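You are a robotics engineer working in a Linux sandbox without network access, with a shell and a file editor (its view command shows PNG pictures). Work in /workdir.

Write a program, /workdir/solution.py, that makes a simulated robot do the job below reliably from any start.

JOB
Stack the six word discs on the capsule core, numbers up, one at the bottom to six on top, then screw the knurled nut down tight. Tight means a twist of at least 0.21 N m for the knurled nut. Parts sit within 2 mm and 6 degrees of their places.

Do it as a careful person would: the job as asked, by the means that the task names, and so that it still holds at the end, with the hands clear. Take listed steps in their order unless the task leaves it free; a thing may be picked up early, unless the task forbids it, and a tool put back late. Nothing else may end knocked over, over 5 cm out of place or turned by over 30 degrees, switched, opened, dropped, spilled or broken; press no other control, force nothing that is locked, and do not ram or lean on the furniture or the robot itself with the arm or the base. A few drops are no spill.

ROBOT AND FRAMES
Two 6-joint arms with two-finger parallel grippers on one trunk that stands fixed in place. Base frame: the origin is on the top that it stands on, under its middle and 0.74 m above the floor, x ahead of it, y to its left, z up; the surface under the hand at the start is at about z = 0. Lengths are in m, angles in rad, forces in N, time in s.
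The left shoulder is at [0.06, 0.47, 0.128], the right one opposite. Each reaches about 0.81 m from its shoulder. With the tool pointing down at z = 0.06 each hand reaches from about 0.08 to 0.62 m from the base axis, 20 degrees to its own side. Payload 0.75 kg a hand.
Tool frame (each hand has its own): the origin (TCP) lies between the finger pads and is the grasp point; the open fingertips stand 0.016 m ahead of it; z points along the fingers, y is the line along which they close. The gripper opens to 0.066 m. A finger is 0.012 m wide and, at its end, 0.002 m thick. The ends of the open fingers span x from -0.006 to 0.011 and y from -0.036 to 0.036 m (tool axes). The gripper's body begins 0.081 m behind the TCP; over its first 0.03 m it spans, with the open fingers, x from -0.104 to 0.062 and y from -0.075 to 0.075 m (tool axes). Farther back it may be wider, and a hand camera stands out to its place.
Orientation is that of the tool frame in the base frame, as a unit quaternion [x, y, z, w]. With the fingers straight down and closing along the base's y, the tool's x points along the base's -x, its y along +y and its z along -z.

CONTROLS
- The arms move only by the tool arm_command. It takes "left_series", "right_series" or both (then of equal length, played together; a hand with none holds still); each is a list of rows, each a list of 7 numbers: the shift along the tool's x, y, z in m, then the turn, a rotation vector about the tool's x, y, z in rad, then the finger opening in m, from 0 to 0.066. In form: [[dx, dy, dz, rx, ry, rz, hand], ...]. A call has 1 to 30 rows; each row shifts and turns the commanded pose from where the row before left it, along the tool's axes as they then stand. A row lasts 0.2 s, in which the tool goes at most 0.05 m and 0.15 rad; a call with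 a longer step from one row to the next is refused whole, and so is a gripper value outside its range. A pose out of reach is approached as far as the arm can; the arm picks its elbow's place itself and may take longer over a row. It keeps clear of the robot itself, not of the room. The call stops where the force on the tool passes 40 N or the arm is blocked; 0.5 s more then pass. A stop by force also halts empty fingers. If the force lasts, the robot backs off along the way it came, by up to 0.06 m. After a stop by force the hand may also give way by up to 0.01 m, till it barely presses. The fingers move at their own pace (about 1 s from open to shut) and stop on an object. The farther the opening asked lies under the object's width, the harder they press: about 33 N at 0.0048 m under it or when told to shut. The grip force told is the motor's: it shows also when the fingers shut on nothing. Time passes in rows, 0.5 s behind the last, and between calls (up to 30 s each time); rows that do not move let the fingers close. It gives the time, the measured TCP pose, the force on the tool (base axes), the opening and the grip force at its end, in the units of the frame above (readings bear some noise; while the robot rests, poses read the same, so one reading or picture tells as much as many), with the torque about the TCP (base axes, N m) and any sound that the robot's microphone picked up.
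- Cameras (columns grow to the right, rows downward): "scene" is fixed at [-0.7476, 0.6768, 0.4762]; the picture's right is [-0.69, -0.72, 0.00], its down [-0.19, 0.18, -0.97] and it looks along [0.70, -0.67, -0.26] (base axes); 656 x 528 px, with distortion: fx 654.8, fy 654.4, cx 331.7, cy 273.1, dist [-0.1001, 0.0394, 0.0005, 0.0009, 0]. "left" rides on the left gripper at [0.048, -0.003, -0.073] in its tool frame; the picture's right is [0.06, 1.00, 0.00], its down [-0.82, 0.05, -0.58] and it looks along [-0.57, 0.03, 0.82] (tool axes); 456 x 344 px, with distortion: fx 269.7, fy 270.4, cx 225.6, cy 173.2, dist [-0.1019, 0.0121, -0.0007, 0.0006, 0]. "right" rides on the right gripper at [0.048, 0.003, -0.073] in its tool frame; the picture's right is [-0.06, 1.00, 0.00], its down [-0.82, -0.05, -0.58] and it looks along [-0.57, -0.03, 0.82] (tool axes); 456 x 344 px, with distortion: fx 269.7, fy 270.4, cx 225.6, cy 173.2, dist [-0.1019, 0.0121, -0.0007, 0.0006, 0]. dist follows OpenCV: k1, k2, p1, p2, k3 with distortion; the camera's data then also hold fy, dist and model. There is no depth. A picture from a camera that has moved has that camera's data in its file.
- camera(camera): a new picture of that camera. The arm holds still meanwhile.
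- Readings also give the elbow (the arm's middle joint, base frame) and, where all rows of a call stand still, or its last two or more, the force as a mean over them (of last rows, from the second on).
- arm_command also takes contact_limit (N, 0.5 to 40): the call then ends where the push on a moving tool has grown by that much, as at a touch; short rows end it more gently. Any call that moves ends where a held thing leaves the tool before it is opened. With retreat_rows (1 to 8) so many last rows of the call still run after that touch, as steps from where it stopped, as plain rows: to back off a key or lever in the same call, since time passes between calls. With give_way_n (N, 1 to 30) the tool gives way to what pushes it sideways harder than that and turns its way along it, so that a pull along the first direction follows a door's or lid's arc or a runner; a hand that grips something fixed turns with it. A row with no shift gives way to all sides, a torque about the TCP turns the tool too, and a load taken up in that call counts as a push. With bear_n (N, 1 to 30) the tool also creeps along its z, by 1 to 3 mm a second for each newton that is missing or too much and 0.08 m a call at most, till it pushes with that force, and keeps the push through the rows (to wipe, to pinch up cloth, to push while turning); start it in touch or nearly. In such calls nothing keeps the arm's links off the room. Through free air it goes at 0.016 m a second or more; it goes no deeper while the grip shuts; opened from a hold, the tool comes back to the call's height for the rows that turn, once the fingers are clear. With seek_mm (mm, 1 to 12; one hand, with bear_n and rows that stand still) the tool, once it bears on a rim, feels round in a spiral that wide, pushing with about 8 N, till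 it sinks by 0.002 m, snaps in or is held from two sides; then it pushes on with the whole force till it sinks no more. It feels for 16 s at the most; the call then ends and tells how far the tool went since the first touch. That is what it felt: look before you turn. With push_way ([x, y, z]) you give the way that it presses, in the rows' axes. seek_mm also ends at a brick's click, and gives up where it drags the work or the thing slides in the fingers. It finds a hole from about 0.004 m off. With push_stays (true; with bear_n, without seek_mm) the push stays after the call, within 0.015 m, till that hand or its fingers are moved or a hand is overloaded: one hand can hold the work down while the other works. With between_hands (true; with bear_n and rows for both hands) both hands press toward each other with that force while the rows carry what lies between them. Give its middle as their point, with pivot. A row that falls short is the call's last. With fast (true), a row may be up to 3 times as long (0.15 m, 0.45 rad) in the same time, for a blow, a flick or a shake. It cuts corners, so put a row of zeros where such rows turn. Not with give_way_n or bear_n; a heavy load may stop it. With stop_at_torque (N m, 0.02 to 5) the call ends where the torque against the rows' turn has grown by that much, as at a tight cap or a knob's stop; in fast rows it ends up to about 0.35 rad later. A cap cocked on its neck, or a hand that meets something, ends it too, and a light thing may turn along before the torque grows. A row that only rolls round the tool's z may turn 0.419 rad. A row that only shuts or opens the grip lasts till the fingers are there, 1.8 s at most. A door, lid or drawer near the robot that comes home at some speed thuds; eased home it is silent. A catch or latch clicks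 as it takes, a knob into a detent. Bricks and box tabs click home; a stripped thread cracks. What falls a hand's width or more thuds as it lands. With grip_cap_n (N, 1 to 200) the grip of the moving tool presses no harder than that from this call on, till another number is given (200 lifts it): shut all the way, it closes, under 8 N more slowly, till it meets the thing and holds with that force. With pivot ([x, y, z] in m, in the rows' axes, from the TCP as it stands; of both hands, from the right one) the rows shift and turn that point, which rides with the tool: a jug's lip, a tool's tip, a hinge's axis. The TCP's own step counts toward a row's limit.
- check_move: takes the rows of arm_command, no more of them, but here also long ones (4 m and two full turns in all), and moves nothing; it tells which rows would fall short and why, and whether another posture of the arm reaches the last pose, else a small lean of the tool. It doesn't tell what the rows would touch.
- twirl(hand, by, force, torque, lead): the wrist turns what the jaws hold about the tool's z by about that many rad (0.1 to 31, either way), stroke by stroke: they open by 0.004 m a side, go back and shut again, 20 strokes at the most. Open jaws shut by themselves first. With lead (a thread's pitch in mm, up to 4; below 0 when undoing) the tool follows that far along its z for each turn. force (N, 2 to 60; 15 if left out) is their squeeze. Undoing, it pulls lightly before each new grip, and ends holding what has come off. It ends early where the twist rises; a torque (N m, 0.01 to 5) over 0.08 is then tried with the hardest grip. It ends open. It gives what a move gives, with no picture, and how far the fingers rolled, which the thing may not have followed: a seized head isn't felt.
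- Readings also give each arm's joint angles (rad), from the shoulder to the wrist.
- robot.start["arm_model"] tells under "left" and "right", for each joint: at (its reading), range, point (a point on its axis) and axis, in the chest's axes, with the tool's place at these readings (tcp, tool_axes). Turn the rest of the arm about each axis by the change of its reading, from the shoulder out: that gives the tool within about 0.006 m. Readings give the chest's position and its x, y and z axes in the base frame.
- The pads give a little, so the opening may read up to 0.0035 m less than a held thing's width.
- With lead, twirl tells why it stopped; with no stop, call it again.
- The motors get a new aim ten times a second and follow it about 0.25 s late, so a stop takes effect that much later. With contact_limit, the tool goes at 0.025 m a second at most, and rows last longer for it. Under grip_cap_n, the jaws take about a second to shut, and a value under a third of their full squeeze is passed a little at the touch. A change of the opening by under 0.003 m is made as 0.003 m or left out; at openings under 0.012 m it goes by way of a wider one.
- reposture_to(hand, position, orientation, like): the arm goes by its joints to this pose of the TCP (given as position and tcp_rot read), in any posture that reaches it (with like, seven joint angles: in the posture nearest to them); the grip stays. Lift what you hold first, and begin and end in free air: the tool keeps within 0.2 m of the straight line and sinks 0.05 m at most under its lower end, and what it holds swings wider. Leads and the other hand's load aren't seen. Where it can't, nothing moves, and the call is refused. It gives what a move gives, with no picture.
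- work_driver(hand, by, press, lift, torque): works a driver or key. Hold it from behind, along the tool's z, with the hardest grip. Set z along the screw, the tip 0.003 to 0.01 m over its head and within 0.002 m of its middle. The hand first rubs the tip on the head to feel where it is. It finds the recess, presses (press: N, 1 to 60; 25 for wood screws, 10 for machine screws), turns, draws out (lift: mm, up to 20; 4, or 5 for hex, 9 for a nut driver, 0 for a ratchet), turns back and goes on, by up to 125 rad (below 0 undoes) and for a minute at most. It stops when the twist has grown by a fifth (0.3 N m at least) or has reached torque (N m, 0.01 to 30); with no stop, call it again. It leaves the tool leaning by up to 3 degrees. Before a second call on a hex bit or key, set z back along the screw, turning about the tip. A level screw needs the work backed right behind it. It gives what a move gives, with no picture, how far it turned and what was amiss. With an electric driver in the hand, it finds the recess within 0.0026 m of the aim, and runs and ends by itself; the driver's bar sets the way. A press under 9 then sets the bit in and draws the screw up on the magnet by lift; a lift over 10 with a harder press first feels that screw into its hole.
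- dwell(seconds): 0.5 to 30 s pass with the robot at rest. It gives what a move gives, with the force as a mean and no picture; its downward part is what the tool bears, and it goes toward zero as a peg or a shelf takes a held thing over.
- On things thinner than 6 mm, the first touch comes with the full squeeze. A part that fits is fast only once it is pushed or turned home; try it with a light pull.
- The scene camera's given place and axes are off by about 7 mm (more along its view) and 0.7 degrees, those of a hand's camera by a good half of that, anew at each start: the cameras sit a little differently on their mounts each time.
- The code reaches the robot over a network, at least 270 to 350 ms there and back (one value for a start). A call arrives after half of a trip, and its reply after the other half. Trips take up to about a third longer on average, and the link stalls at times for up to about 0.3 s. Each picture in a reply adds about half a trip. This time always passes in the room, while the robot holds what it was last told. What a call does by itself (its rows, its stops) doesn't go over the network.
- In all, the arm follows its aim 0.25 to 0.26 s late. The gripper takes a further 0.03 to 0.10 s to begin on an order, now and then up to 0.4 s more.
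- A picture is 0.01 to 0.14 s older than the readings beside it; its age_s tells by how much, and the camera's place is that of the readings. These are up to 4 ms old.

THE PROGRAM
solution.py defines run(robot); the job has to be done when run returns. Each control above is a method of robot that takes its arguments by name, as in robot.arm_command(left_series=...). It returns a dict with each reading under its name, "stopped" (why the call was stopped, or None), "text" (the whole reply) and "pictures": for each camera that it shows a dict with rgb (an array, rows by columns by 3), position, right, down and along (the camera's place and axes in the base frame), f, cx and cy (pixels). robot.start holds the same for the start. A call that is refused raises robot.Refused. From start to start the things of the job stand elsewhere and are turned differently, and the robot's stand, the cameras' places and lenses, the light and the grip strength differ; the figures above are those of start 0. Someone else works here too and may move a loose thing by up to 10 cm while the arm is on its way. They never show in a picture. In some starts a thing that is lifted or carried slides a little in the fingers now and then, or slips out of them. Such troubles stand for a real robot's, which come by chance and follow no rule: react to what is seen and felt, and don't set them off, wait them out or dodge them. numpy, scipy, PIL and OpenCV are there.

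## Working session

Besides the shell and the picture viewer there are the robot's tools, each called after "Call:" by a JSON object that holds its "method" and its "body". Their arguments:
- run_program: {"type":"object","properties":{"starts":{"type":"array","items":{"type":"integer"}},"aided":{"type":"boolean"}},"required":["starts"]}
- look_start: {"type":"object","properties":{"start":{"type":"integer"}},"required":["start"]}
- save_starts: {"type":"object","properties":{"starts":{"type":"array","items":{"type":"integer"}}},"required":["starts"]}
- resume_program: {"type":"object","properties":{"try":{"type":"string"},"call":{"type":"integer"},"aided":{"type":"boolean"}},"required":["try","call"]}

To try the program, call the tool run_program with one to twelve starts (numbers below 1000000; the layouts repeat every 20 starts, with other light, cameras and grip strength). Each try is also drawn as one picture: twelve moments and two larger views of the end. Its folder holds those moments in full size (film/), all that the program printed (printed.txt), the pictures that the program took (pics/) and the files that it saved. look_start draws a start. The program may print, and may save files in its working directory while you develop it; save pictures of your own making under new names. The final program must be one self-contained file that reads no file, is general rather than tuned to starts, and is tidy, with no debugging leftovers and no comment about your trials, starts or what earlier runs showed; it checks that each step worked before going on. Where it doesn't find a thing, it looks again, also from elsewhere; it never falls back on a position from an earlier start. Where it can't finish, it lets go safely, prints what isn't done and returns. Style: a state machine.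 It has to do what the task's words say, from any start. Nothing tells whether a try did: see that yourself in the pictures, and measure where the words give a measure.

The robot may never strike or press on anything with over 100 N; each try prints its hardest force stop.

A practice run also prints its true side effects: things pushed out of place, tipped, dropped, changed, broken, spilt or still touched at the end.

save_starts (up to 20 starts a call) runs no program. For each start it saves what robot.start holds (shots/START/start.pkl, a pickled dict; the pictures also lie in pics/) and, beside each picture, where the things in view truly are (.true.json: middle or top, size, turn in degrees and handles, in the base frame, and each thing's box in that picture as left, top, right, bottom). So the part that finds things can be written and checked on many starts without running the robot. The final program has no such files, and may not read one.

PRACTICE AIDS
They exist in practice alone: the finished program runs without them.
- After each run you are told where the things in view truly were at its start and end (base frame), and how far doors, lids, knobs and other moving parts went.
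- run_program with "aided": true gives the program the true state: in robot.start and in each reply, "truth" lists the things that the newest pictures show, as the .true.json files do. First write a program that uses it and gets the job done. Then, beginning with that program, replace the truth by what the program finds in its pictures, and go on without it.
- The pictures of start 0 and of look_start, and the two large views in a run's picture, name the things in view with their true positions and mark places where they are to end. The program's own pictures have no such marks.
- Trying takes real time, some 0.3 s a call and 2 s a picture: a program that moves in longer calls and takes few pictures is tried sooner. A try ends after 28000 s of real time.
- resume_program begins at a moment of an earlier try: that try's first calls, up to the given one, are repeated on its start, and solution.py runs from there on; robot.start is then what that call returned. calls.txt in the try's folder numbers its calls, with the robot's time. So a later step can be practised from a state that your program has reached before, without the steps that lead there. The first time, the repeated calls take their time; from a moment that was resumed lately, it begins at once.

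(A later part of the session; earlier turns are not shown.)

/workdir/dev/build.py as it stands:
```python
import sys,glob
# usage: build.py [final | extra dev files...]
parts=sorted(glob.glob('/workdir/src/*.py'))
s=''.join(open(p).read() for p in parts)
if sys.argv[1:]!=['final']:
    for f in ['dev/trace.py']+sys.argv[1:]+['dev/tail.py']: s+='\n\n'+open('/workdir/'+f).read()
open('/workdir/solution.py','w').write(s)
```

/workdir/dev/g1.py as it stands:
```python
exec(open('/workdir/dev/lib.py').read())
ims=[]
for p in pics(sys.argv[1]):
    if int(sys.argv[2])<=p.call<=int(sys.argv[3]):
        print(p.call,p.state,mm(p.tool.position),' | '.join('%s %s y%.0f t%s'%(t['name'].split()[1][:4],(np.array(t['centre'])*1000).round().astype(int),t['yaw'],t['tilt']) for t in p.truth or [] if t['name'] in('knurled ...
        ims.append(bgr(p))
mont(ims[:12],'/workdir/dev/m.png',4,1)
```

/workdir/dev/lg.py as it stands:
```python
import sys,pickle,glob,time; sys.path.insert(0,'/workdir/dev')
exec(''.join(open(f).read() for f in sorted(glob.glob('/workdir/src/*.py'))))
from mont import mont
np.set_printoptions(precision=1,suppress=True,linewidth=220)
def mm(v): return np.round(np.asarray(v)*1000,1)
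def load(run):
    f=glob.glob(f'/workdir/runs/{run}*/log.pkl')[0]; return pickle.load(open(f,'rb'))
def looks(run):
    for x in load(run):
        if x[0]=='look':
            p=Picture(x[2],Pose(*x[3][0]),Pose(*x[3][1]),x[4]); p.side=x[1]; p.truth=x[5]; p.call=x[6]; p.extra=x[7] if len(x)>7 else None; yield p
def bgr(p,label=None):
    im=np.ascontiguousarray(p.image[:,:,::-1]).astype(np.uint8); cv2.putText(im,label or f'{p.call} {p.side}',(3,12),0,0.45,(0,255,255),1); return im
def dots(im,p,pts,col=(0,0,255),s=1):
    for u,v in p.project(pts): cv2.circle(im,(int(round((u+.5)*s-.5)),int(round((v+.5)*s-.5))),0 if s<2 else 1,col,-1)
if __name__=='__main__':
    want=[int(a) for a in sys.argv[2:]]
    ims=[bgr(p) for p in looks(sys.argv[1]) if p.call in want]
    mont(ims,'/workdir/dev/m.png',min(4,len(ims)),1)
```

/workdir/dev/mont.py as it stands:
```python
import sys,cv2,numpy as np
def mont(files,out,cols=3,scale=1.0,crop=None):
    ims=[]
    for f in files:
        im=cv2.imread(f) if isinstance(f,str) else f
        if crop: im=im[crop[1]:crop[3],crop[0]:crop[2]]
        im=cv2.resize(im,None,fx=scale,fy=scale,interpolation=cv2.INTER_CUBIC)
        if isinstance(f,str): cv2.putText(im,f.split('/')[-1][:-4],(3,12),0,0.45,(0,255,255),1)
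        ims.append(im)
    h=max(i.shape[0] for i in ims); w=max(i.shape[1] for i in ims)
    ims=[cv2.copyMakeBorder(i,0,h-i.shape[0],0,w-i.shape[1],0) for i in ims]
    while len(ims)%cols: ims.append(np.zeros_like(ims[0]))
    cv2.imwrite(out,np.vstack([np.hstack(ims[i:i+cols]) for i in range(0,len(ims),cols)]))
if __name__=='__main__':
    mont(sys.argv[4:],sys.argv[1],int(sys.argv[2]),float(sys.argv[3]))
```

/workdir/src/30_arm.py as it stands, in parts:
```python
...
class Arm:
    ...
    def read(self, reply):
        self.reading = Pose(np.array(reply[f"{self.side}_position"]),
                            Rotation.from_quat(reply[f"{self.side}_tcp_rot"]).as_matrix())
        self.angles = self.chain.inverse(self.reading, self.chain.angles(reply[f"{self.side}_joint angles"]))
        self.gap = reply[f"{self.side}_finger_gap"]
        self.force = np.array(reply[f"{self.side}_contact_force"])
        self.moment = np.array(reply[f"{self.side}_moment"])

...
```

View /workdir/runs/026_start101/film.png

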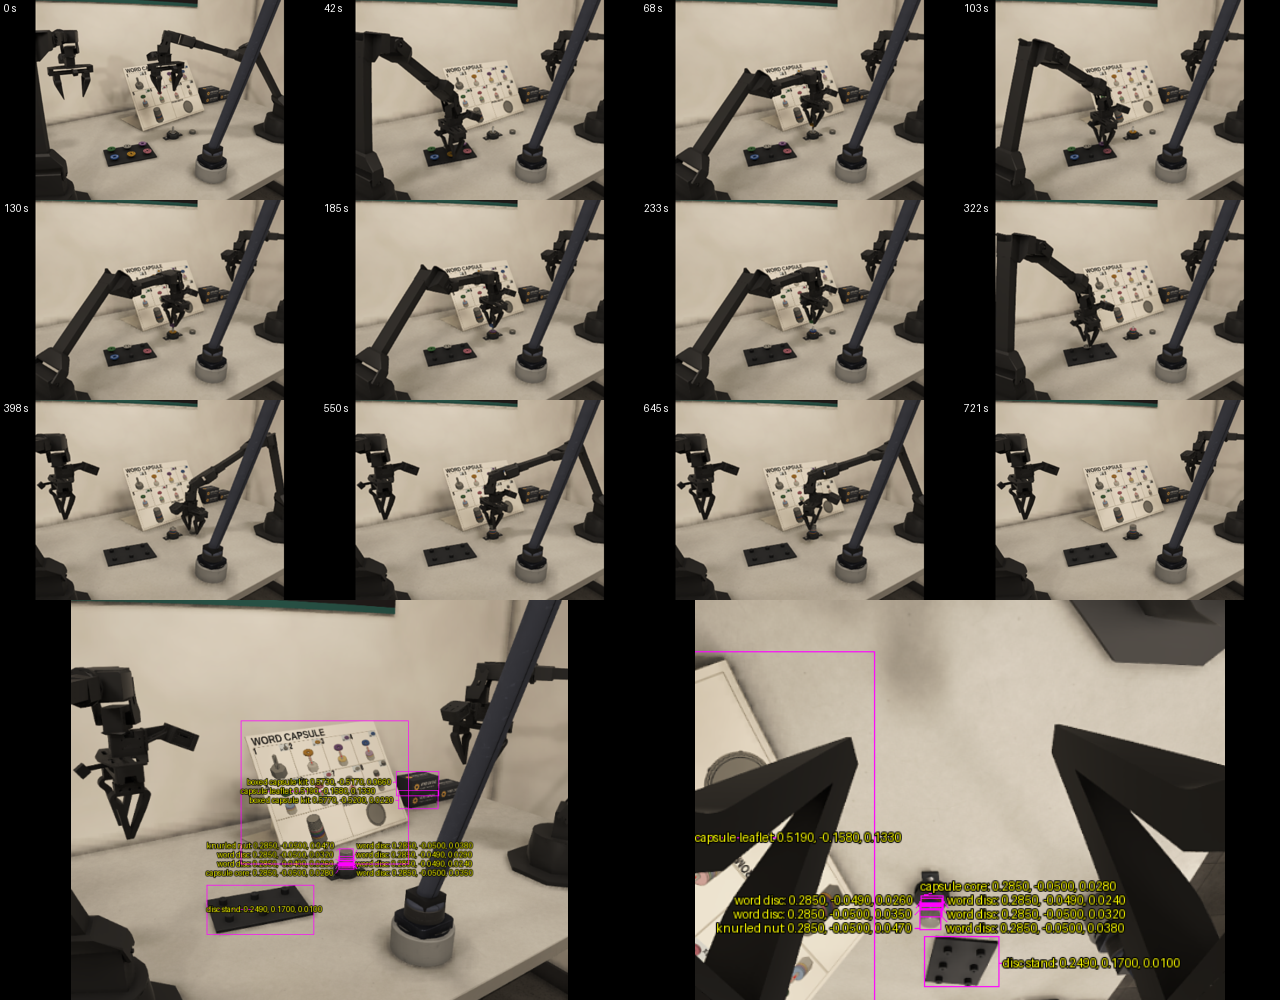

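```bash
cd /workdir && cat dev/lib.py | head -60; python dev/g1.py 026_start101 300 357 2>&1 | tail -30
```

```text
exec(open('/workdir/dev/lg.py').read().split("if __name__")[0])
def pics(run):
    """pictures with the state, part and last known holder"""
    part=st=holder=None
    for x in load(run):
        if x[0]=='state': st,part=x[1],x[2]; holder=x[4] and Pose(*x[4])
        if x[0]=='look':
            p=Picture(x[2],Pose(*x[3][0]),Pose(*x[3][1]),x[4]); p.side=x[1]; p.truth=x[5]; p.call=x[6]; p.run=run; p.state=st; p.part=part; p.holder=holder; yield p
def held_sets(run):
    cur=None; out=[]
    for p in pics(run):
        if 0.02<p.gap<0.032:
            if p.state=='PICK': cur=(p.part,p,[]); out.append(cur)
            elif cur: cur[2].append(p)
    return out
def zoom(p,pos,pts=None,k=4,w=60,label=''):
    px=p.project(pos); M=np.array([[k,0,w*k-k*px[0]],[0,k,w*k-k*px[1]]]); im=cv2.warpAffine(bgr(p,' '),M,(int(2*w*k),int(2*w*k)),flags=cv2.INTER_CUBIC)
    if pts is not None:
        for u,v in p.project(pts)@M[:,:2].T+M[:,2]: cv2.circle(im,(int(round(u)),int(round(v))),1,(0,0,255),-1)
    cv2.putText(im,'%s %d %s'%(p.run[4:],p.call,label),(2,12),0,.45,(0,255,255),1); return im
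301 PICK [ 271.1 -144.7   17.3] 
306 PICK [ 269.9 -145.4   20.4] 
310 INSPECT [286.6 -52.2 138.4] 
312 FIND_PART [ 261.4 -203.1  169.5] 
314 FIND_PART [ 258.4 -136.6  167.9] 
316 PICK [ 321.9 -115.1   79.5] 
318 PICK [ 320.3 -116.3   41.6] 
324 PICK [ 318.9 -113.4   23.5] 
326 PICK [ 319.1 -113.2   23.9] 
328 CARRY [284.1 -48.7  92.6] 
332 ALIGN [288.7 -49.6  80.3] 
338 ALIGN [288.6 -44.7  72.3] 
347 SEAT_NUT [287.7 -46.   70.9] 
349 SEAT_NUT [287.9 -45.1  70.4] 
351 SEAT_NUT [288.8 -42.9  70.4] 
353 SEAT_NUT [290.  -39.2  68.9] 
357 RUN_DOWN [289.4 -39.8  67.7] 
```

View /workdir/dev/m.png

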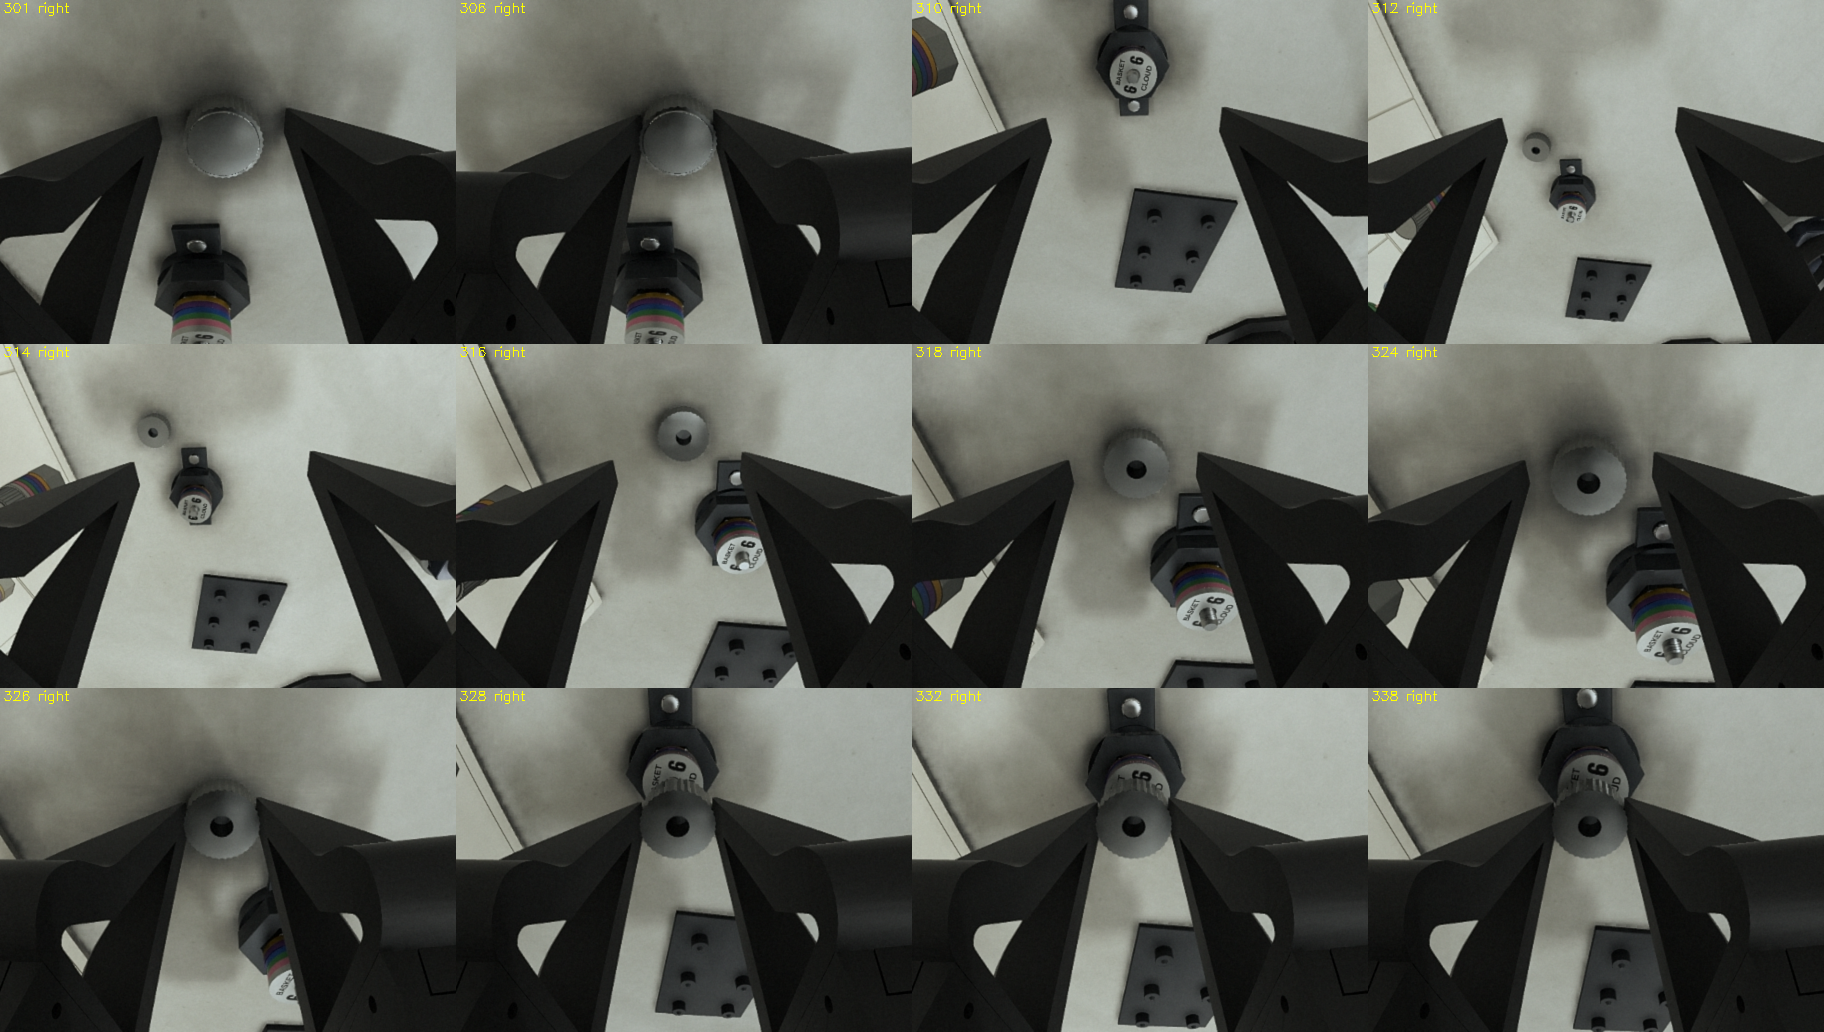

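```bash
cd /workdir && for s in 105 106 107; do echo "--- $s"; grep -n -B9 -A22 "does not show under" runs/026_start$s/printed.txt | cut -c1-170 | grep -v "settle\|grip"; done
```

```text
--- 105
350-   [237] note 
351-   [238] r -> [ 260.  -232.3  170. ] err [-2.1 -0.4 -1.7] [-0.   0.2 -0. ] F [-3.2 -4.1 -1.2] gap 66.1
352-   [239] note 7[ 368 -235   18]
353-   [239] arm right lean 0.00 target [ 368.5 -234.6   17.5]
354-== PICK part 7 [239] t 307.1 cpu 18
355-   [240] r -> [ 368.5 -233.1   75. ] err [ 2.8 -1.5  2.6] [ 0.3 -0.1  0.2] F [0.8 0.2 3.4] gap 47.9
356-   [241] note 7[ 371 -234   16]
357-   [241] recognised [ 371.3 -233.6   15.9] ax [0. 0.]
358-   [242] r -> [ 371.3 -232.1   37.9] err [-0.9  1.  -0.2] [-0.   0.   0.5] F [1.  0.7 2.8] gap 47.9
359:PICK, the knurled nut: it does not show under the fingers
360-== RECOVER part 7 [243] t 314.8 cpu 19
362-== INSPECT part 7 [244] t 316.6 cpu 19
363-   [245] r -> [ 283.9 -146.2  140. ] err [-1.6 -0.9 -1.8] [-0.7 -0.1 -0. ] F [ 1.   1.8 -3.7] gap 66.1
364-   [246] holder s0.93 v0.65 [ 282.1 -146.3   -1.2] ax [-0.7  0.2] tilt [-1.7 -1.  -0. ]
365-   [246] nut s1.00 v1.00 printed True in holder None  
366-   [246] note 7[ 383 -166   16]
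367-   [246] inspected s0.80 v0.52 top [ -1.2 -34.  -10.9] False
368-== FIND_PART part 7 [246] t 320.1 cpu 20
369-   [247] r -> [ 260.  -301.1  170. ] err [ 1.8 -0.6  1.6] [ 0.3 -0.4 -0.2] F [4.8 3.5 1.2] gap 66.1
370-   [248] note 7[ 394 -156    8]
371-   [249] r -> [ 260.  -231.1  170. ] err [-0.7  1.4 -1.7] [-0.2  0.1 -0.3] F [-3.4 -5.2 -1.7] gap 66.1
372-   [250] note 
373-   [250] arm right lean 0.00 target [ 394.4 -155.7    8.3]
374-== PICK part 7 [250] t 327.4 cpu 22
375-   [251] r -> [ 394.4 -154.2   75. ] err [ 1.  -2.3  2.1] [-0.1 -0.2  0.2] F [1.4 1.1 2.7] gap 47.9
376-   [252] note 7[ 388 -162    7]
377-   [252] recognised [ 387.5 -161.7    6.7] ax [0. 0.]
378-   [253] r -> [ 387.5 -160.2   28.7] err [-1.5  2.8  0.7] [ 0.3  0.7 -0.2] F [1.3 0.5 2.5] gap 47.9
379-   [254] target s0.91 v1.00 [ 388.1 -166.    14.5] ax [0. 0.] tool [ 8.7 -2.3 14.8] ax [-0.3  0.7]
380-   [255] r -> [ 388.1 -164.5   19.5] err [ 1.7 -1.6  0.2] [ 0.  -0.3 -0.3] F [1.  1.2 2.7] gap 47.9
--- 106
384-   [267] right mount [ 52.1   3.2 -76.9] n2
385-   [267] holder s0.89 v0.68 [286.5 -43.8   3.2] ax [-0.8 -0.1] tilt [-0.1  0.8  0. ]
386-   [267] note 
387-   [267] arm right lean 0.00 target [ 199.1 -123.6    5.5]
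388-== PICK part 7 [267] t 349.5 cpu 20
389-   [268] r -> [ 199.1 -122.1   75. ] err [-0.7 -0.4  0.1] [ 0.5 -0.5  0.2] F [0.3 2.1 4.4] gap 48.0
390-   [269] note 7[ 189 -121   15]
391-   [269] recognised [ 189.3 -121.4   15.2] ax [0. 0.]
392-   [270] r -> [ 189.3 -119.9   37.2] err [ 0.6 -1.   0.7] [ 0.2 -0.3  0.2] F [0.3 1.7 2.4] gap 48.0
393:PICK, the knurled nut: it does not show under the fingers
394-== RECOVER part 7 [271] t 357.9 cpu 21
396-== INSPECT part 7 [272] t 359.8 cpu 21
397-   [273] r -> [285. -44. 140.] err [ 1.4 -1.6  1.6] [-0.3  0.3  0.2] F [-4.6 -8.5 -2.3] gap 66.0
398-   [274] right mount [ 52.1   3.2 -76.9] n3
399-   [274] holder s0.95 v0.71 [287.4 -43.2   4. ] ax [-0.8  0. ] tilt [-0.1  1.6  0. ]
400-   [274] nut s0.99 v1.00 printed True in holder None  
401-   [274] note 
402-   [274] inspected s0.79 v0.64 top [152.5  43.2  51.1] False
403-== FIND_PART part 7 [274] t 363.2 cpu 22
404-   [275] r -> [ 189.6 -191.6  170. ] err [ 0.6  1.3 -0.3] [ 0.7 -0.2 -0.2] F [2.6 5.8 0.9] gap 66.0
405-   [276] note 7[ 122 -167   16]
406-   [277] r -> [ 189.6 -121.6  170. ] err [-2.  -0.1 -1.6] [-0.3 -0.   0.2] F [-1.9 -6.6 -2.6] gap 66.0
407-   [278] note 
408-   [279] r -> [ 180.  -236.9  170. ] err [1.6 3.  1.3] [ 0.5 -0.5  0.2] F [1.8 4.6 1.6] gap 66.0
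409-   [280] note 7[ 121 -168   19]
410-   [281] r -> [ 180.  -166.9  170. ] err [ 0.9 -2.9 -1.1] [-0.4  0.3  0. ] F [-1.3 -4.9 -2.6] gap 66.0
411-   [282] note 7[ 119 -161    2]
412-   [282] arm right lean 0.00 target [ 119.1 -161.2    1.8]
413-== PICK part 7 [282] t 377.4 cpu 25
414-   [283] r -> [ 119.1 -159.7   75. ] err [-0.1  2.4  0.9] [-0.  -0.1 -0.3] F [0.  0.8 3. ] gap 48.0
415-   [284] note 7[ 118 -159   16]
--- 107
421-   [318] r -> [ 233.4 -138.7  110. ] err [-0.9  1.1 -1. ] [-0.7 -0.2  0.2] F [-3.5 -5.9 -1.4] gap 65.9
422-   [319] holder s0.95 v0.68 [ 233.4 -100.2    0.8] ax [ 0.4 -0.6] tilt [ 0.6 -0.6  0. ]
423-   [319] note 
424-   [319] arm right lean 0.00 target [ 238.  -356.5   20.3]
425-== PICK part 7 [319] t 427.8 cpu 21
426-   [320] r -> [ 238. -355.   75.] err [-0.4  1.3  1.9] [0.6 0.  0. ] F [-0.4  1.4  3.5] gap 48.0
427-   [321] note 7[ 240 -357   16]
428-   [321] recognised [ 239.9 -356.7   16.2] ax [0. 0.]
429-   [322] r -> [ 239.9 -355.2   38.2] err [ 0.8 -1.2  0. ] [-0.1 -0.1  0.3] F [0.9 0.3 3.2] gap 48.0
430:PICK, the knurled nut: it does not show under the fingers
431-== RECOVER part 7 [323] t 435.8 cpu 22
433-== INSPECT part 7 [324] t 437.6 cpu 22
434-   [325] r -> [ 234.1 -101.4  140. ] err [-1.6 -0.9 -0.3] [-0.8  0.1 -0.4] F [-2.3 -6.7 -2.4] gap 65.9
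435-   [326] holder s0.95 v0.76 [ 239.1 -101.     0.6] ax [-0.9  0.6] tilt [1.2 0.3 0. ]
436-   [326] nut s0.99 v1.00 printed True in holder None  
437-   [326] note 
438-   [326] inspected s0.64 v1.00 top [-60.1 170.1  42.8] True
439-== FIND_PART part 7 [326] t 442.0 cpu 23
440-   [327] r -> [ 239.9 -427.1  170. ] err [ 1.   1.6 -0.1] [ 0.4 -0.7  0.2] F [5.  2.3 1. ] gap 65.9
441-   [328] note 7[ 296 -291    9]
442-   [329] r -> [ 239.9 -357.1  170. ] err [-0.9 -1.9 -1.4] [-0.   0.2  0. ] F [-3.2 -2.9 -2.4] gap 65.9
443-   [330] note 7[ 302 -294   13]
444-   [330] arm right lean 0.00 target [ 302.2 -293.5   13.4]
445-== PICK part 7 [330] t 450.3 cpu 24
446-   [331] r -> [ 302.2 -292.    75. ] err [1.7 2.1 2.2] [ 0.3  0.1 -0.3] F [ 1.8 -0.6  2.6] gap 48.0
447-   [332] note 7[ 310 -299   16]
448-   [332] recognised [ 309.8 -299.3   15.9] ax [0. 0.]
449-   [333] r -> [ 309.8 -297.8   37.9] err [-0.2  0.7  0.1] [-0.3  0.1  0.4] F [0.6 1.1 2.4] gap 48.0
450-   [334] target s0.88 v1.00 [ 309.8 -299.    13.6] ax [0. 0.] tool [ 1.8 -0.2 24.4] ax [0.3 0.1]
451-   [335] r -> [ 309.8 -297.5   18.6] err [ 0.7 -0.4  0.4] [-0.2 -0.3  0.3] F [1.9 1.1 2.7] gap 48.0
```

```bash
cd /workdir && cat dev/tail.py dev/sum.sh dev/p12.py dev/lg.py | head -90; python - <<'E'
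import pickle,numpy as np
s=pickle.load(open('shots/0/start.pkl','rb'))
for k,v in s['arm_model']['left'].items(): print(k,np.round(np.array(v),3).tolist() if not isinstance(v,str) else v)
E
```

```text
_run=run
def run(robot):
    try: _run(Spy(robot))
    except Exception: print(traceback.format_exc())
    pickle.dump(LOG,open('log.pkl','wb'))
for d in runs/$1*; do echo "--- $d $(grep -c 'LEARN.*False' $d/printed.txt) touches; $(grep twists $d/printed.txt | tail -1 | sed 's/.*twists//') $(grep 'grip 0 gap' $d/printed.txt | tail -1 | awk '{print $7}') N"; grep -v "^   \|^==\|^Done" $d/printed.txt | cut -c1-150;  grep "^==" $d/printed.txt | awk '{printf "%s%s ", substr($2,1,4), $4}' | sed -E 's/FIND([1-6]) PICK[1-6] CARR[1-6] ALIG[1-6] THRE[1-6] INSP[1-6] /ok\1 /g; s/(RUN_7 )+/RUN+ /g'; echo; done
PLAN={}
_play=Arm.play
def play(self,rows,**o):
    j=LAST.get('job')
    if j and LAST.get('carry') and j.part in PLAN and self.opening==0 and len(rows)>3:
        k=max(1,int(round(len(rows)*PLAN.pop(j.part))))
        _play(self,rows[:k],**o)
        _play(self,[[0.]*6+[0.04]]); _play(self,[[0.]*6+[0.]]); self.forget_command()
        print('DROP of',j.part,'at',mm(self.pose.position),'call',CALLS[0])
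        return 'the held thing left the tool'
    return _play(self,rows,**o)
Arm.play=play
_carry=Job.carry
def carry(self):
    LAST['job']=self; LAST['carry']=True
    try: return _carry(self)
    finally: LAST['carry']=False
Job.carry=carry
_run0=run
def run(robot):
    rng=np.random.default_rng(int(abs(robot.start['left_position'][1])*1e4))
    for p in range(1,8): PLAN[p]=float(rng.choice([.3,.4,.5,.6,.7,.8,1.]))
    print('PLAN',PLAN)
    _run0(robot)
import sys,pickle,glob,time; sys.path.insert(0,'/workdir/dev')
exec(''.join(open(f).read() for f in sorted(glob.glob('/workdir/src/*.py'))))
from mont import mont
np.set_printoptions(precision=1,suppress=True,linewidth=220)
def mm(v): return np.round(np.asarray(v)*1000,1)
def load(run):
    f=glob.glob(f'/workdir/runs/{run}*/log.pkl')[0]; return pickle.load(open(f,'rb'))
def looks(run):
    for x in load(run):
        if x[0]=='look':
            p=Picture(x[2],Pose(*x[3][0]),Pose(*x[3][1]),x[4]); p.side=x[1]; p.truth=x[5]; p.call=x[6]; p.extra=x[7] if len(x)>7 else None; yield p
def bgr(p,label=None):
    im=np.ascontiguousarray(p.image[:,:,::-1]).astype(np.uint8); cv2.putText(im,label or f'{p.call} {p.side}',(3,12),0,0.45,(0,255,255),1); return im
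def dots(im,p,pts,col=(0,0,255),s=1):
    for u,v in p.project(pts): cv2.circle(im,(int(round((u+.5)*s-.5)),int(round((v+.5)*s-.5))),0 if s<2 else 1,col,-1)
if __name__=='__main__':
    want=[int(a) for a in sys.argv[2:]]
    ims=[bgr(p) for p in looks(sys.argv[1]) if p.call in want]
    mont(ims,'/workdir/dev/m.png',min(4,len(ims)),1)
at [0.933, 0.422, 0.0, 1.006, 0.001, 1.731, 0.927]
range [[-3.054, 3.054], [-1.815, 1.222], [0.0, 0.0], [0.035, 3.107], [-3.054, 3.054], [-1.833, 2.199], [-3.054, 3.054]]
point [[0.06, 0.47, -0.048], [0.06, 0.47, 0.0], [0.06, 0.47, 0.0], [0.166, 0.328, 0.249], [0.283, 0.169, 0.278], [0.342, 0.089, 0.292], [0.341, 0.091, 0.187]]
axis [[0.0, 0.0, -1.0], [0.803, 0.596, 0.0], [0.0, 0.0, 0.0], [0.803, 0.596, 0.0], [-0.589, 0.795, -0.142], [0.803, 0.595, -0.001], [0.011, -0.013, 1.0]]Traceback (most recent call last):
    return bound(*args, **kwds)
numpy._core._exceptions._UFuncOutputCastingError: Cannot cast ufunc 'multiply' output from dtype('float64') to dtype('bool') with casting rule 'same_kind'

During handling of the above exception, another exception occurred:

Traceback (most recent call last):
  File "<stdin>", line 3, in <module>
numpy._core._exceptions._UFuncOutputCastingError: Cannot cast ufunc 'multiply' output from dtype('float64') to dtype('bool') with casting rule 'same_kind'
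```

```bash
cd /workdir && python - <<'E'
s=open('dev/trace.py').read()
s=s.replace("def mm(v):","""_print=print; _trace=open('trace.txt','w')
def print(*a):
    t=' '.join(str(x) for x in a); _trace.write(t+'\\n'); _trace.flush()
    if not t.startswith(('   ','==')): _print(t)
def mm(v):""",1)
open('dev/trace.py','w').write(s)
s=open('dev/sum.sh').read().replace('printed.txt','trace.txt')
open('dev/sum.sh','w').write(s)
E
for d in runs/02[456]_*; do cp $d/printed.txt $d/trace.txt; done
cp -r src src_v1; python dev/build.py
```

```text
(no output)
```

Call:
{"method": "run_program", "body": {"starts": [108,109,110,111,112,113,114,115,116,117,118,119]}}

```text
start 108: the program ran to its end; ended at 588 s after 398 calls; force stops 0; side effects: none; picture: runs/027_start108/film.png
truly, at the start (base frame, m): word disc middle [0.182, 0.178, 0.019], turned -92.0 degrees; word disc middle [0.22, 0.103, 0.019], turned -110.0 degrees; word disc middle [0.201, 0.235, 0.019], turned -101.0 degrees; word disc middle [0.258, 0.216, 0.019], turned -128.0 degrees; word disc middle [0.163, 0.122, 0.019], turned -83.0 degrees; word disc middle [0.239, 0.159, 0.019], turned -119.0 degrees; knurled nut middle [0.287, -0.267, 0.007], turned 88.0 degrees; capsule core middle [0.235, -0.05, 0.028], turned -90.0 degrees; capsule leaflet middle [0.446, 0.008, 0.133], turned -98.0 degrees; disc stand middle [0.211, 0.169, 0.01], turned -108.0 degrees
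truly, at the end (base frame, m): word disc middle [0.235, -0.05, 0.024], turned -95.0 degrees; word disc middle [0.235, -0.05, 0.026], turned -111.0 degrees; word disc middle [0.235, -0.05, 0.029], turned -108.0 degrees; word disc middle [0.235, -0.05, 0.032], turned -132.0 degrees; word disc middle [0.235, -0.05, 0.035], turned -86.0 degrees; word disc middle [0.235, -0.05, 0.038], turned -121.0 degrees; knurled nut middle [0.235, -0.05, 0.047], turned 147.0 degrees; disc stand middle [0.211, 0.169, 0.01], turned -108.0 degrees; boxed capsule kit middle [0.527, -0.52, 0.022], turned -90.0 degrees; capsule core middle [0.235, -0.05, 0.028], turned -92.0 degrees; capsule leaflet middle [0.446, 0.008, 0.133], turned -98.0 degrees
Done: six discs are stacked and the nut has taken a twist of about 0.32 N m.

start 109: the program ran to its end; ended at 677 s after 457 calls; force stops 0; side effects: none; picture: runs/027_start109/film.png
truly, at the start (base frame, m): word disc middle [0.213, 0.169, 0.019], turned -97.0 degrees; word disc middle [0.244, 0.09, 0.019], turned -115.0 degrees; word disc middle [0.236, 0.224, 0.019], turned -106.0 degrees; word disc middle [0.291, 0.2, 0.019], turned -133.0 degrees; word disc middle [0.189, 0.114, 0.019], turned -88.0 degrees; word disc middle [0.268, 0.145, 0.019], turned -124.0 degrees; knurled nut middle [0.259, -0.238, 0.007], turned -11.0 degrees; capsule core middle [0.335, -0.05, 0.028], turned -90.0 degrees; capsule leaflet middle [0.561, -0.092, 0.133], turned -87.0 degrees; disc stand middle [0.24, 0.157, 0.01], turned -113.0 degrees
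truly, at the end (base frame, m): word disc middle [0.335, -0.05, 0.024], turned -106.0 degrees; word disc middle [0.335, -0.05, 0.026], turned -117.0 degrees; word disc middle [0.335, -0.05, 0.029], turned -110.0 degrees; word disc middle [0.335, -0.05, 0.032], turned -140.0 degrees; word disc middle [0.335, -0.05, 0.035], turned -96.0 degrees; word disc middle [0.335, -0.05, 0.038], turned -141.0 degrees; knurled nut middle [0.335, -0.05, 0.047], turned 46.0 degrees; disc stand middle [0.24, 0.157, 0.01], turned -113.0 degrees; capsule core middle [0.335, -0.05, 0.028], turned -92.0 degrees; boxed capsule kit middle [0.623, -0.517, 0.066], turned -89.0 degrees; capsule leaflet middle [0.561, -0.092, 0.133], turned -87.0 degrees
Done: six discs are stacked and the nut has taken a twist of about 0.31 N m.

start 110: the program ran to its end; ended at 602 s after 387 calls; force stops 0; side effects: none; picture: runs/027_start110/film.png
truly, at the start (base frame, m): word disc middle [0.149, 0.109, 0.019], turned -58.0 degrees; word disc middle [0.223, 0.067, 0.019], turned -76.0 degrees; word disc middle [0.133, 0.166, 0.019], turned -67.0 degrees; word disc middle [0.19, 0.183, 0.019], turned -94.0 degrees; word disc middle [0.166, 0.051, 0.019], turned -49.0 degrees; word disc middle [0.207, 0.125, 0.019], turned -85.0 degrees; knurled nut middle [0.241, -0.335, 0.007], turned -27.0 degrees; capsule leaflet middle [0.429, -0.099, 0.133], turned -99.0 degrees; capsule core middle [0.235, -0.05, 0.028], turned -90.0 degrees; disc stand middle [0.178, 0.117, 0.01], turned -74.0 degrees; boxed capsule kit middle [0.523, -0.517, 0.066], turned -89.0 degrees
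truly, at the end (base frame, m): word disc middle [0.235, -0.05, 0.024], turned -59.0 degrees; word disc middle [0.235, -0.05, 0.026], turned -80.0 degrees; word disc middle [0.235, -0.05, 0.029], turned -75.0 degrees; word disc middle [0.235, -0.05, 0.032], turned -103.0 degrees; word disc middle [0.235, -0.05, 0.035], turned -98.0 degrees; word disc middle [0.235, -0.05, 0.038], turned -155.0 degrees; knurled nut middle [0.235, -0.05, 0.047], turned 31.0 degrees; boxed capsule kit middle [0.523, -0.517, 0.066], turned -89.0 degrees; disc stand middle [0.178, 0.117, 0.01], turned -74.0 degrees; capsule leaflet middle [0.429, -0.099, 0.133], turned -99.0 degrees; capsule core middle [0.235, -0.05, 0.028], turned -92.0 degrees; boxed capsule kit middle [0.532, -0.643, 0.022], turned -88.0 degrees
Done: six discs are stacked and the nut has taken a twist of about 0.32 N m.

start 111: the program ran to its end; ended at 594 s after 375 calls; force stops 0; side effects: none; picture: runs/027_start111/film.png
truly, at the start (base frame, m): word disc middle [0.211, 0.102, 0.019], turned -94.0 degrees; word disc middle [0.247, 0.025, 0.019], turned -112.0 degrees; word disc middle [0.232, 0.159, 0.019], turned -103.0 degrees; word disc middle [0.288, 0.138, 0.019], turned -130.0 degrees; word disc middle [0.19, 0.046, 0.019], turned -85.0 degrees; word disc middle [0.267, 0.082, 0.019], turned -121.0 degrees; knurled nut middle [0.355, -0.138, 0.007], turned 91.0 degrees; capsule core middle [0.335, -0.05, 0.028], turned -90.0 degrees; capsule leaflet middle [0.542, -0.071, 0.133], turned -78.0 degrees; disc stand middle [0.239, 0.092, 0.01], turned -110.0 degrees
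truly, at the end (base frame, m): word disc middle [0.335, -0.05, 0.024], turned -96.0 degrees; word disc middle [0.335, -0.05, 0.026], turned -116.0 degrees; word disc middle [0.335, -0.049, 0.029], turned -108.0 degrees; word disc middle [0.335, -0.049, 0.032], turned -138.0 degrees; word disc middle [0.335, -0.05, 0.035], turned -86.0 degrees; word disc middle [0.335, -0.05, 0.038], turned -126.0 degrees; knurled nut middle [0.335, -0.05, 0.047], turned 149.0 degrees; disc stand middle [0.239, 0.093, 0.01], turned -110.0 degrees; capsule core middle [0.335, -0.05, 0.028], turned -92.0 degrees; boxed capsule kit middle [0.623, -0.517, 0.066], turned -89.0 degrees; capsule leaflet middle [0.542, -0.071, 0.133], turned -78.0 degrees
Done: six discs are stacked and the nut has taken a twist of about 0.30 N m.

start 112: the program ran to its end; ended at 610 s after 407 calls; force stops 0; side effects: none; picture: runs/027_start112/film.png
truly, at the start (base frame, m): word disc middle [0.155, 0.106, 0.019], turned -93.0 degrees; word disc middle [0.192, 0.03, 0.019], turned -111.0 degrees; word disc middle [0.175, 0.163, 0.019], turned -102.0 degrees; word disc middle [0.232, 0.143, 0.019], turned -129.0 degrees; word disc middle [0.135, 0.05, 0.019], turned -84.0 degrees; word disc middle [0.212, 0.086, 0.019], turned -120.0 degrees; knurled nut middle [0.192, -0.114, 0.007], turned 125.0 degrees; capsule core middle [0.285, -0.1, 0.028], turned -90.0 degrees; capsule leaflet middle [0.492, 0.011, 0.133], turned -97.0 degrees; disc stand middle [0.184, 0.096, 0.01], turned -109.0 degrees
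truly, at the end (base frame, m): word disc middle [0.285, -0.1, 0.024], turned -96.0 degrees; word disc middle [0.285, -0.1, 0.026], turned -117.0 degrees; word disc middle [0.285, -0.1, 0.029], turned -106.0 degrees; word disc middle [0.285, -0.1, 0.032], turned -136.0 degrees; word disc middle [0.285, -0.1, 0.035], turned -106.0 degrees; word disc middle [0.285, -0.1, 0.038], turned -143.0 degrees; knurled nut middle [0.285, -0.1, 0.047], turned -176.0 degrees; capsule core middle [0.285, -0.1, 0.028], turned -92.0 degrees; disc stand middle [0.184, 0.096, 0.01], turned -109.0 degrees; boxed capsule kit middle [0.573, -0.567, 0.066], turned -89.0 degrees; boxed capsule kit middle [0.577, -0.57, 0.022], turned -90.0 degrees
Done: six discs are stacked and the nut has taken a twist of about 0.33 N m.

start 113: the program ran to its end; ended at 702 s after 462 calls; force stops 0; side effects: none; picture: runs/027_start113/film.png
truly, at the start (base frame, m): word disc middle [0.144, 0.131, 0.019], turned -72.0 degrees; word disc middle [0.206, 0.073, 0.019], turned -90.0 degrees; word disc middle [0.142, 0.191, 0.019], turned -81.0 degrees; word disc middle [0.202, 0.193, 0.019], turned -108.0 degrees; word disc middle [0.146, 0.071, 0.019], turned -63.0 degrees; word disc middle [0.204, 0.133, 0.019], turned -99.0 degrees; knurled nut middle [0.173, -0.083, 0.007], turned -179.0 degrees; capsule core middle [0.285, 0.05, 0.028], turned -90.0 degrees; capsule leaflet middle [0.476, -0.021, 0.133], turned -87.0 degrees; disc stand middle [0.174, 0.132, 0.01], turned -88.0 degrees
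truly, at the end (base frame, m): word disc middle [0.285, 0.05, 0.024], turned -75.0 degrees; word disc middle [0.285, 0.051, 0.026], turned -114.0 degrees; word disc middle [0.285, 0.051, 0.029], turned -85.0 degrees; word disc middle [0.285, 0.05, 0.032], turned -105.0 degrees; word disc middle [0.285, 0.05, 0.038], turned -103.0 degrees; knurled nut middle [0.285, 0.05, 0.047], turned -106.0 degrees; disc stand middle [0.174, 0.132, 0.01], turned -88.0 degrees; boxed capsule kit middle [0.573, -0.417, 0.066], turned -89.0 degrees; capsule core middle [0.285, 0.05, 0.028], turned -92.0 degrees; boxed capsule kit middle [0.577, -0.42, 0.022], turned -90.0 degrees; boxed capsule kit middle [0.582, -0.543, 0.022], turned -88.0 degrees
FIND_PART, disc 2: it is nowhere to be seen
Done: six discs are stacked and the nut has taken a twist of about 0.30 N m.

start 114: the program ran to its end; ended at 1240 s after 715 calls; force stops 0; side effects: none; picture: runs/027_start114/film.png
truly, at the start (base frame, m): word disc middle [0.11, 0.128, 0.019], turned -56.0 degrees; word disc middle [0.185, 0.089, 0.019], turned -74.0 degrees; word disc middle [0.091, 0.186, 0.019], turned -65.0 degrees; word disc middle [0.148, 0.204, 0.019], turned -92.0 degrees; word disc middle [0.128, 0.071, 0.019], turned -47.0 degrees; word disc middle [0.167, 0.147, 0.019], turned -83.0 degrees; knurled nut middle [0.072, -0.201, 0.007], turned 11.0 degrees; capsule core middle [0.235, 0.0, 0.028], turned -90.0 degrees; capsule leaflet middle [0.429, 0.072, 0.133], turned -85.0 degrees; disc stand middle [0.138, 0.138, 0.01], turned -72.0 degrees
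truly, at the end (base frame, m): word disc middle [0.235, 0.0, 0.023], turned -56.0 degrees; word disc middle [0.235, 0.0, 0.026], turned -77.0 degrees; word disc middle [0.235, 0.0, 0.029], turned -77.0 degrees; word disc middle [0.235, 0.001, 0.032], turned -88.0 degrees; word disc middle [0.235, 0.0, 0.035], turned -47.0 degrees; word disc middle [0.235, 0.0, 0.038], turned -79.0 degrees; knurled nut middle [0.31, 0.495, 0.014], turned 83.0 degrees; boxed capsule kit middle [0.523, -0.467, 0.066], turned -89.0 degrees; disc stand middle [0.138, 0.137, 0.01], turned -72.0 degrees; boxed capsule kit middle [0.527, -0.47, 0.022], turned -90.0 degrees; capsule leaflet middle [0.439, 0.07, 0.133], turned -88.0 degrees; boxed capsule kit middle [0.532, -0.593, 0.022], turned -88.0 degrees; capsule core middle [0.235, 0.0, 0.028], turned -91.0 degrees
RUN_DOWN, the knurled nut: it does not show on the core
FIND_PART, the knurled nut: it is nowhere to be seen
FIND_PART, the knurled nut: it is nowhere to be seen
FIND_PART, the knurled nut: it is nowhere to be seen
PICK, the knurled nut: it does not show where it was seen before
FIND_PART, the knurled nut: it is nowhere to be seen
FIND_PART, the knurled nut: it is nowhere to be seen
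PICK, the knurled nut: it does not show where it was seen before
FIND_PART, the knurled nut: it is nowhere to be seen
PICK, the knurled nut: it does not show where it was seen before
Not done: screwing the knurled nut down tight

start 115: the program ran to its end; ended at 593 s after 394 calls; force stops 0; side effects: none; picture: runs/027_start115/film.png
truly, at the start (base frame, m): word disc middle [0.135, 0.168, 0.019], turned -106.0 degrees; word disc middle [0.154, 0.086, 0.019], turned -124.0 degrees; word disc middle [0.166, 0.22, 0.019], turned -115.0 degrees; word disc middle [0.217, 0.188, 0.019], turned -142.0 degrees; word disc middle [0.103, 0.117, 0.019], turned -97.0 degrees; word disc middle [0.186, 0.137, 0.019], turned -133.0 degrees; knurled nut middle [0.234, -0.332, 0.007], turned -26.0 degrees; capsule leaflet middle [0.411, -0.17, 0.133], turned -100.0 degrees; capsule core middle [0.185, -0.1, 0.028], turned -90.0 degrees; disc stand middle [0.16, 0.153, 0.01], turned -122.0 degrees
truly, at the end (base frame, m): word disc middle [0.185, -0.1, 0.024], turned -108.0 degrees; word disc middle [0.185, -0.1, 0.026], turned -127.0 degrees; word disc middle [0.185, -0.1, 0.029], turned -118.0 degrees; word disc middle [0.185, -0.1, 0.032], turned -143.0 degrees; word disc middle [0.185, -0.1, 0.035], turned -98.0 degrees; word disc middle [0.185, -0.1, 0.038], turned -128.0 degrees; knurled nut middle [0.185, -0.1, 0.047], turned 37.0 degrees; capsule leaflet middle [0.411, -0.17, 0.133], turned -100.0 degrees; disc stand middle [0.16, 0.153, 0.01], turned -122.0 degrees; boxed capsule kit middle [0.473, -0.567, 0.066], turned -89.0 degrees; capsule core middle [0.185, -0.1, 0.028], turned -92.0 degrees; boxed capsule kit middle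 [0.477, -0.57, 0.022], turned -90.0 degrees; boxed capsule kit middle [0.482, -0.693, 0.022], turned -88.0 degrees
Done: six discs are stacked and the nut has taken a twist of about 0.32 N m.

start 116: the program ran to its end; ended at 1021 s after 681 calls; force stops 0; side effects: none; picture: runs/027_start116/film.png
truly, at the start (base frame, m): word disc middle [0.13, 0.109, 0.019], turned -70.0 degrees; word disc middle [0.194, 0.053, 0.019], turned -88.0 degrees; word disc middle [0.126, 0.168, 0.019], turned -79.0 degrees; word disc middle [0.186, 0.173, 0.019], turned -106.0 degrees; word disc middle [0.134, 0.049, 0.019], turned -61.0 degrees; word disc middle [0.19, 0.113, 0.019], turned -97.0 degrees; knurled nut middle [0.33, -0.16, 0.007], turned -115.0 degrees; capsule core middle [0.285, -0.05, 0.028], turned -90.0 degrees; capsule leaflet middle [0.519, -0.08, 0.133], turned -94.0 degrees; disc stand middle [0.16, 0.111, 0.01], turned -86.0 degrees
truly, at the end (base frame, m): word disc middle [0.285, -0.05, 0.024], turned -75.0 degrees; word disc middle [0.286, -0.05, 0.026], turned -92.0 degrees; word disc middle [0.286, -0.05, 0.029], turned -92.0 degrees; word disc middle [0.286, -0.05, 0.032], turned -121.0 degrees; word disc middle [0.286, -0.05, 0.035], turned -92.0 degrees; word disc middle [0.285, -0.05, 0.038], turned -130.0 degrees; knurled nut middle [0.285, -0.05, 0.047], turned -26.0 degrees; disc stand middle [0.16, 0.111, 0.01], turned -86.0 degrees; capsule core middle [0.285, -0.05, 0.028], turned -90.0 degrees; boxed capsule kit middle [0.573, -0.517, 0.066], turned -89.0 degrees; boxed capsule kit middle [0.577, -0.52, 0.022], turned -90.0 degrees; capsule leaflet middle [0.519, -0.08, 0.133], turned -94.0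 degrees
PICK, disc 5: it does not show where it was seen before
RUN_DOWN, the knurled nut: it does not show on the core
PICK, the knurled nut: it does not show where it was seen before
PICK, the knurled nut: it does not show where it was seen before
FIND_PART, the knurled nut: it is nowhere to be seen
Done: six discs are stacked and the nut has taken a twist of about 0.28 N m.

start 117: the program ran to its end; ended at 638 s after 434 calls; force stops 0; side effects: none; picture: runs/027_start117/film.png
truly, at the start (base frame, m): word disc middle [0.119, 0.091, 0.019], turned -59.0 degrees; word disc middle [0.193, 0.049, 0.019], turned -77.0 degrees; word disc middle [0.103, 0.149, 0.019], turned -68.0 degrees; word disc middle [0.161, 0.165, 0.019], turned -95.0 degrees; word disc middle [0.135, 0.033, 0.019], turned -50.0 degrees; word disc middle [0.177, 0.107, 0.019], turned -86.0 degrees; knurled nut middle [0.22, -0.28, 0.007], turned 87.0 degrees; capsule leaflet middle [0.415, 0.0, 0.133], turned -75.0 degrees; disc stand middle [0.148, 0.099, 0.01], turned -75.0 degrees; capsule core middle [0.185, -0.1, 0.028], turned -90.0 degrees
truly, at the end (base frame, m): word disc middle [0.185, -0.1, 0.024], turned -63.0 degrees; word disc middle [0.185, -0.1, 0.026], turned -77.0 degrees; word disc middle [0.185, -0.1, 0.029], turned -72.0 degrees; word disc middle [0.185, -0.1, 0.032], turned -109.0 degrees; word disc middle [0.185, -0.1, 0.035], turned -52.0 degrees; word disc middle [0.185, -0.1, 0.038], turned -89.0 degrees; knurled nut middle [0.185, -0.1, 0.047], turned 146.0 degrees; boxed capsule kit middle [0.473, -0.567, 0.066], turned -89.0 degrees; capsule core middle [0.185, -0.1, 0.028], turned -92.0 degrees; boxed capsule kit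 middle [0.477, -0.57, 0.022], turned -90.0 degrees; disc stand middle [0.148, 0.099, 0.01], turned -75.0 degrees; capsule leaflet middle [0.415, 0.0, 0.133], turned -75.0 degrees; boxed capsule kit middle [0.482, -0.693, 0.022], turned -88.0 degrees
Done: six discs are stacked and the nut has taken a twist of about 0.35 N m.

start 118: the program ran to its end; ended at 888 s after 600 calls; force stops 0; side effects: none; picture: runs/027_start118/film.png
truly, at the start (base frame, m): word disc middle [0.221, 0.053, 0.019], turned -93.0 degrees; word disc middle [0.258, -0.023, 0.019], turned -111.0 degrees; word disc middle [0.24, 0.11, 0.019], turned -102.0 degrees; word disc middle [0.297, 0.09, 0.019], turned -129.0 degrees; word disc middle [0.202, -0.004, 0.019], turned -84.0 degrees; word disc middle [0.278, 0.034, 0.019], turned -120.0 degrees; knurled nut middle [0.222, -0.153, 0.007], turned -108.0 degrees; disc stand middle [0.249, 0.043, 0.01], turned -109.0 degrees; capsule core middle [0.335, -0.15, 0.028], turned -90.0 degrees; capsule leaflet middle [0.571, -0.2, 0.133], turned -102.0 degrees
truly, at the end (base frame, m): word disc middle [0.335, -0.15, 0.024], turned -96.0 degrees; word disc middle [0.335, -0.15, 0.026], turned -111.0 degrees; word disc middle [0.335, -0.15, 0.029], turned -104.0 degrees; word disc middle [0.335, -0.15, 0.032], turned -139.0 degrees; word disc middle [0.335, -0.15, 0.035], turned -107.0 degrees; word disc middle [0.335, -0.15, 0.038], turned -161.0 degrees; knurled nut middle [0.335, -0.15, 0.047], turned -50.0 degrees; capsule core middle [0.335, -0.15, 0.028], turned -90.0 degrees; capsule leaflet middle [0.571, -0.2, 0.133], turned -102.0 degrees; disc stand middle [0.249, 0.041, 0.01], turned -109.0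 degrees
CARRY, disc 3: stopped in row 3 (right hand): the held thing left the tool; the commanded pose is now the measured one
Done: six discs are stacked and the nut has taken a twist of about 0.24 N m.

start 119: the program ran to its end; ended at 718 s after 470 calls; force stops 0; side effects: none; picture: runs/027_start119/film.png
truly, at the start (base frame, m): word disc middle [0.194, 0.084, 0.019], turned -82.0 degrees; word disc middle [0.244, 0.016, 0.019], turned -100.0 degrees; word disc middle [0.203, 0.143, 0.019], turned -91.0 degrees; word disc middle [0.262, 0.135, 0.019], turned -118.0 degrees; word disc middle [0.185, 0.025, 0.019], turned -73.0 degrees; word disc middle [0.253, 0.075, 0.019], turned -109.0 degrees; knurled nut middle [0.305, -0.142, 0.007], turned 78.0 degrees; capsule core middle [0.335, -0.05, 0.028], turned -90.0 degrees; capsule leaflet middle [0.512, -0.065, 0.133], turned -89.0 degrees; disc stand middle [0.224, 0.08, 0.01], turned -98.0 degrees
truly, at the end (base frame, m): word disc middle [0.335, -0.049, 0.024], turned -76.0 degrees; word disc middle [0.335, -0.049, 0.026], turned -99.0 degrees; word disc middle [0.335, -0.05, 0.029], turned -109.0 degrees; word disc middle [0.335, -0.049, 0.032], turned -139.0 degrees; word disc middle [0.335, -0.049, 0.035], turned -135.0 degrees; word disc middle [0.335, -0.05, 0.038], turned 171.0 degrees; knurled nut middle [0.335, -0.05, 0.047], turned 138.0 degrees; disc stand middle [0.224, 0.082, 0.01], turned -98.0 degrees; capsule core middle [0.335, -0.05, 0.028], turned -90.0 degrees; capsule leaflet middle [0.512, -0.065, 0.133], turned -89.0 degrees; boxed capsule kit middle [0.623, -0.517, 0.066], turned -89.0 degrees
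Done: six discs are stacked and the nut has taken a twist of about 0.25 N m.
```

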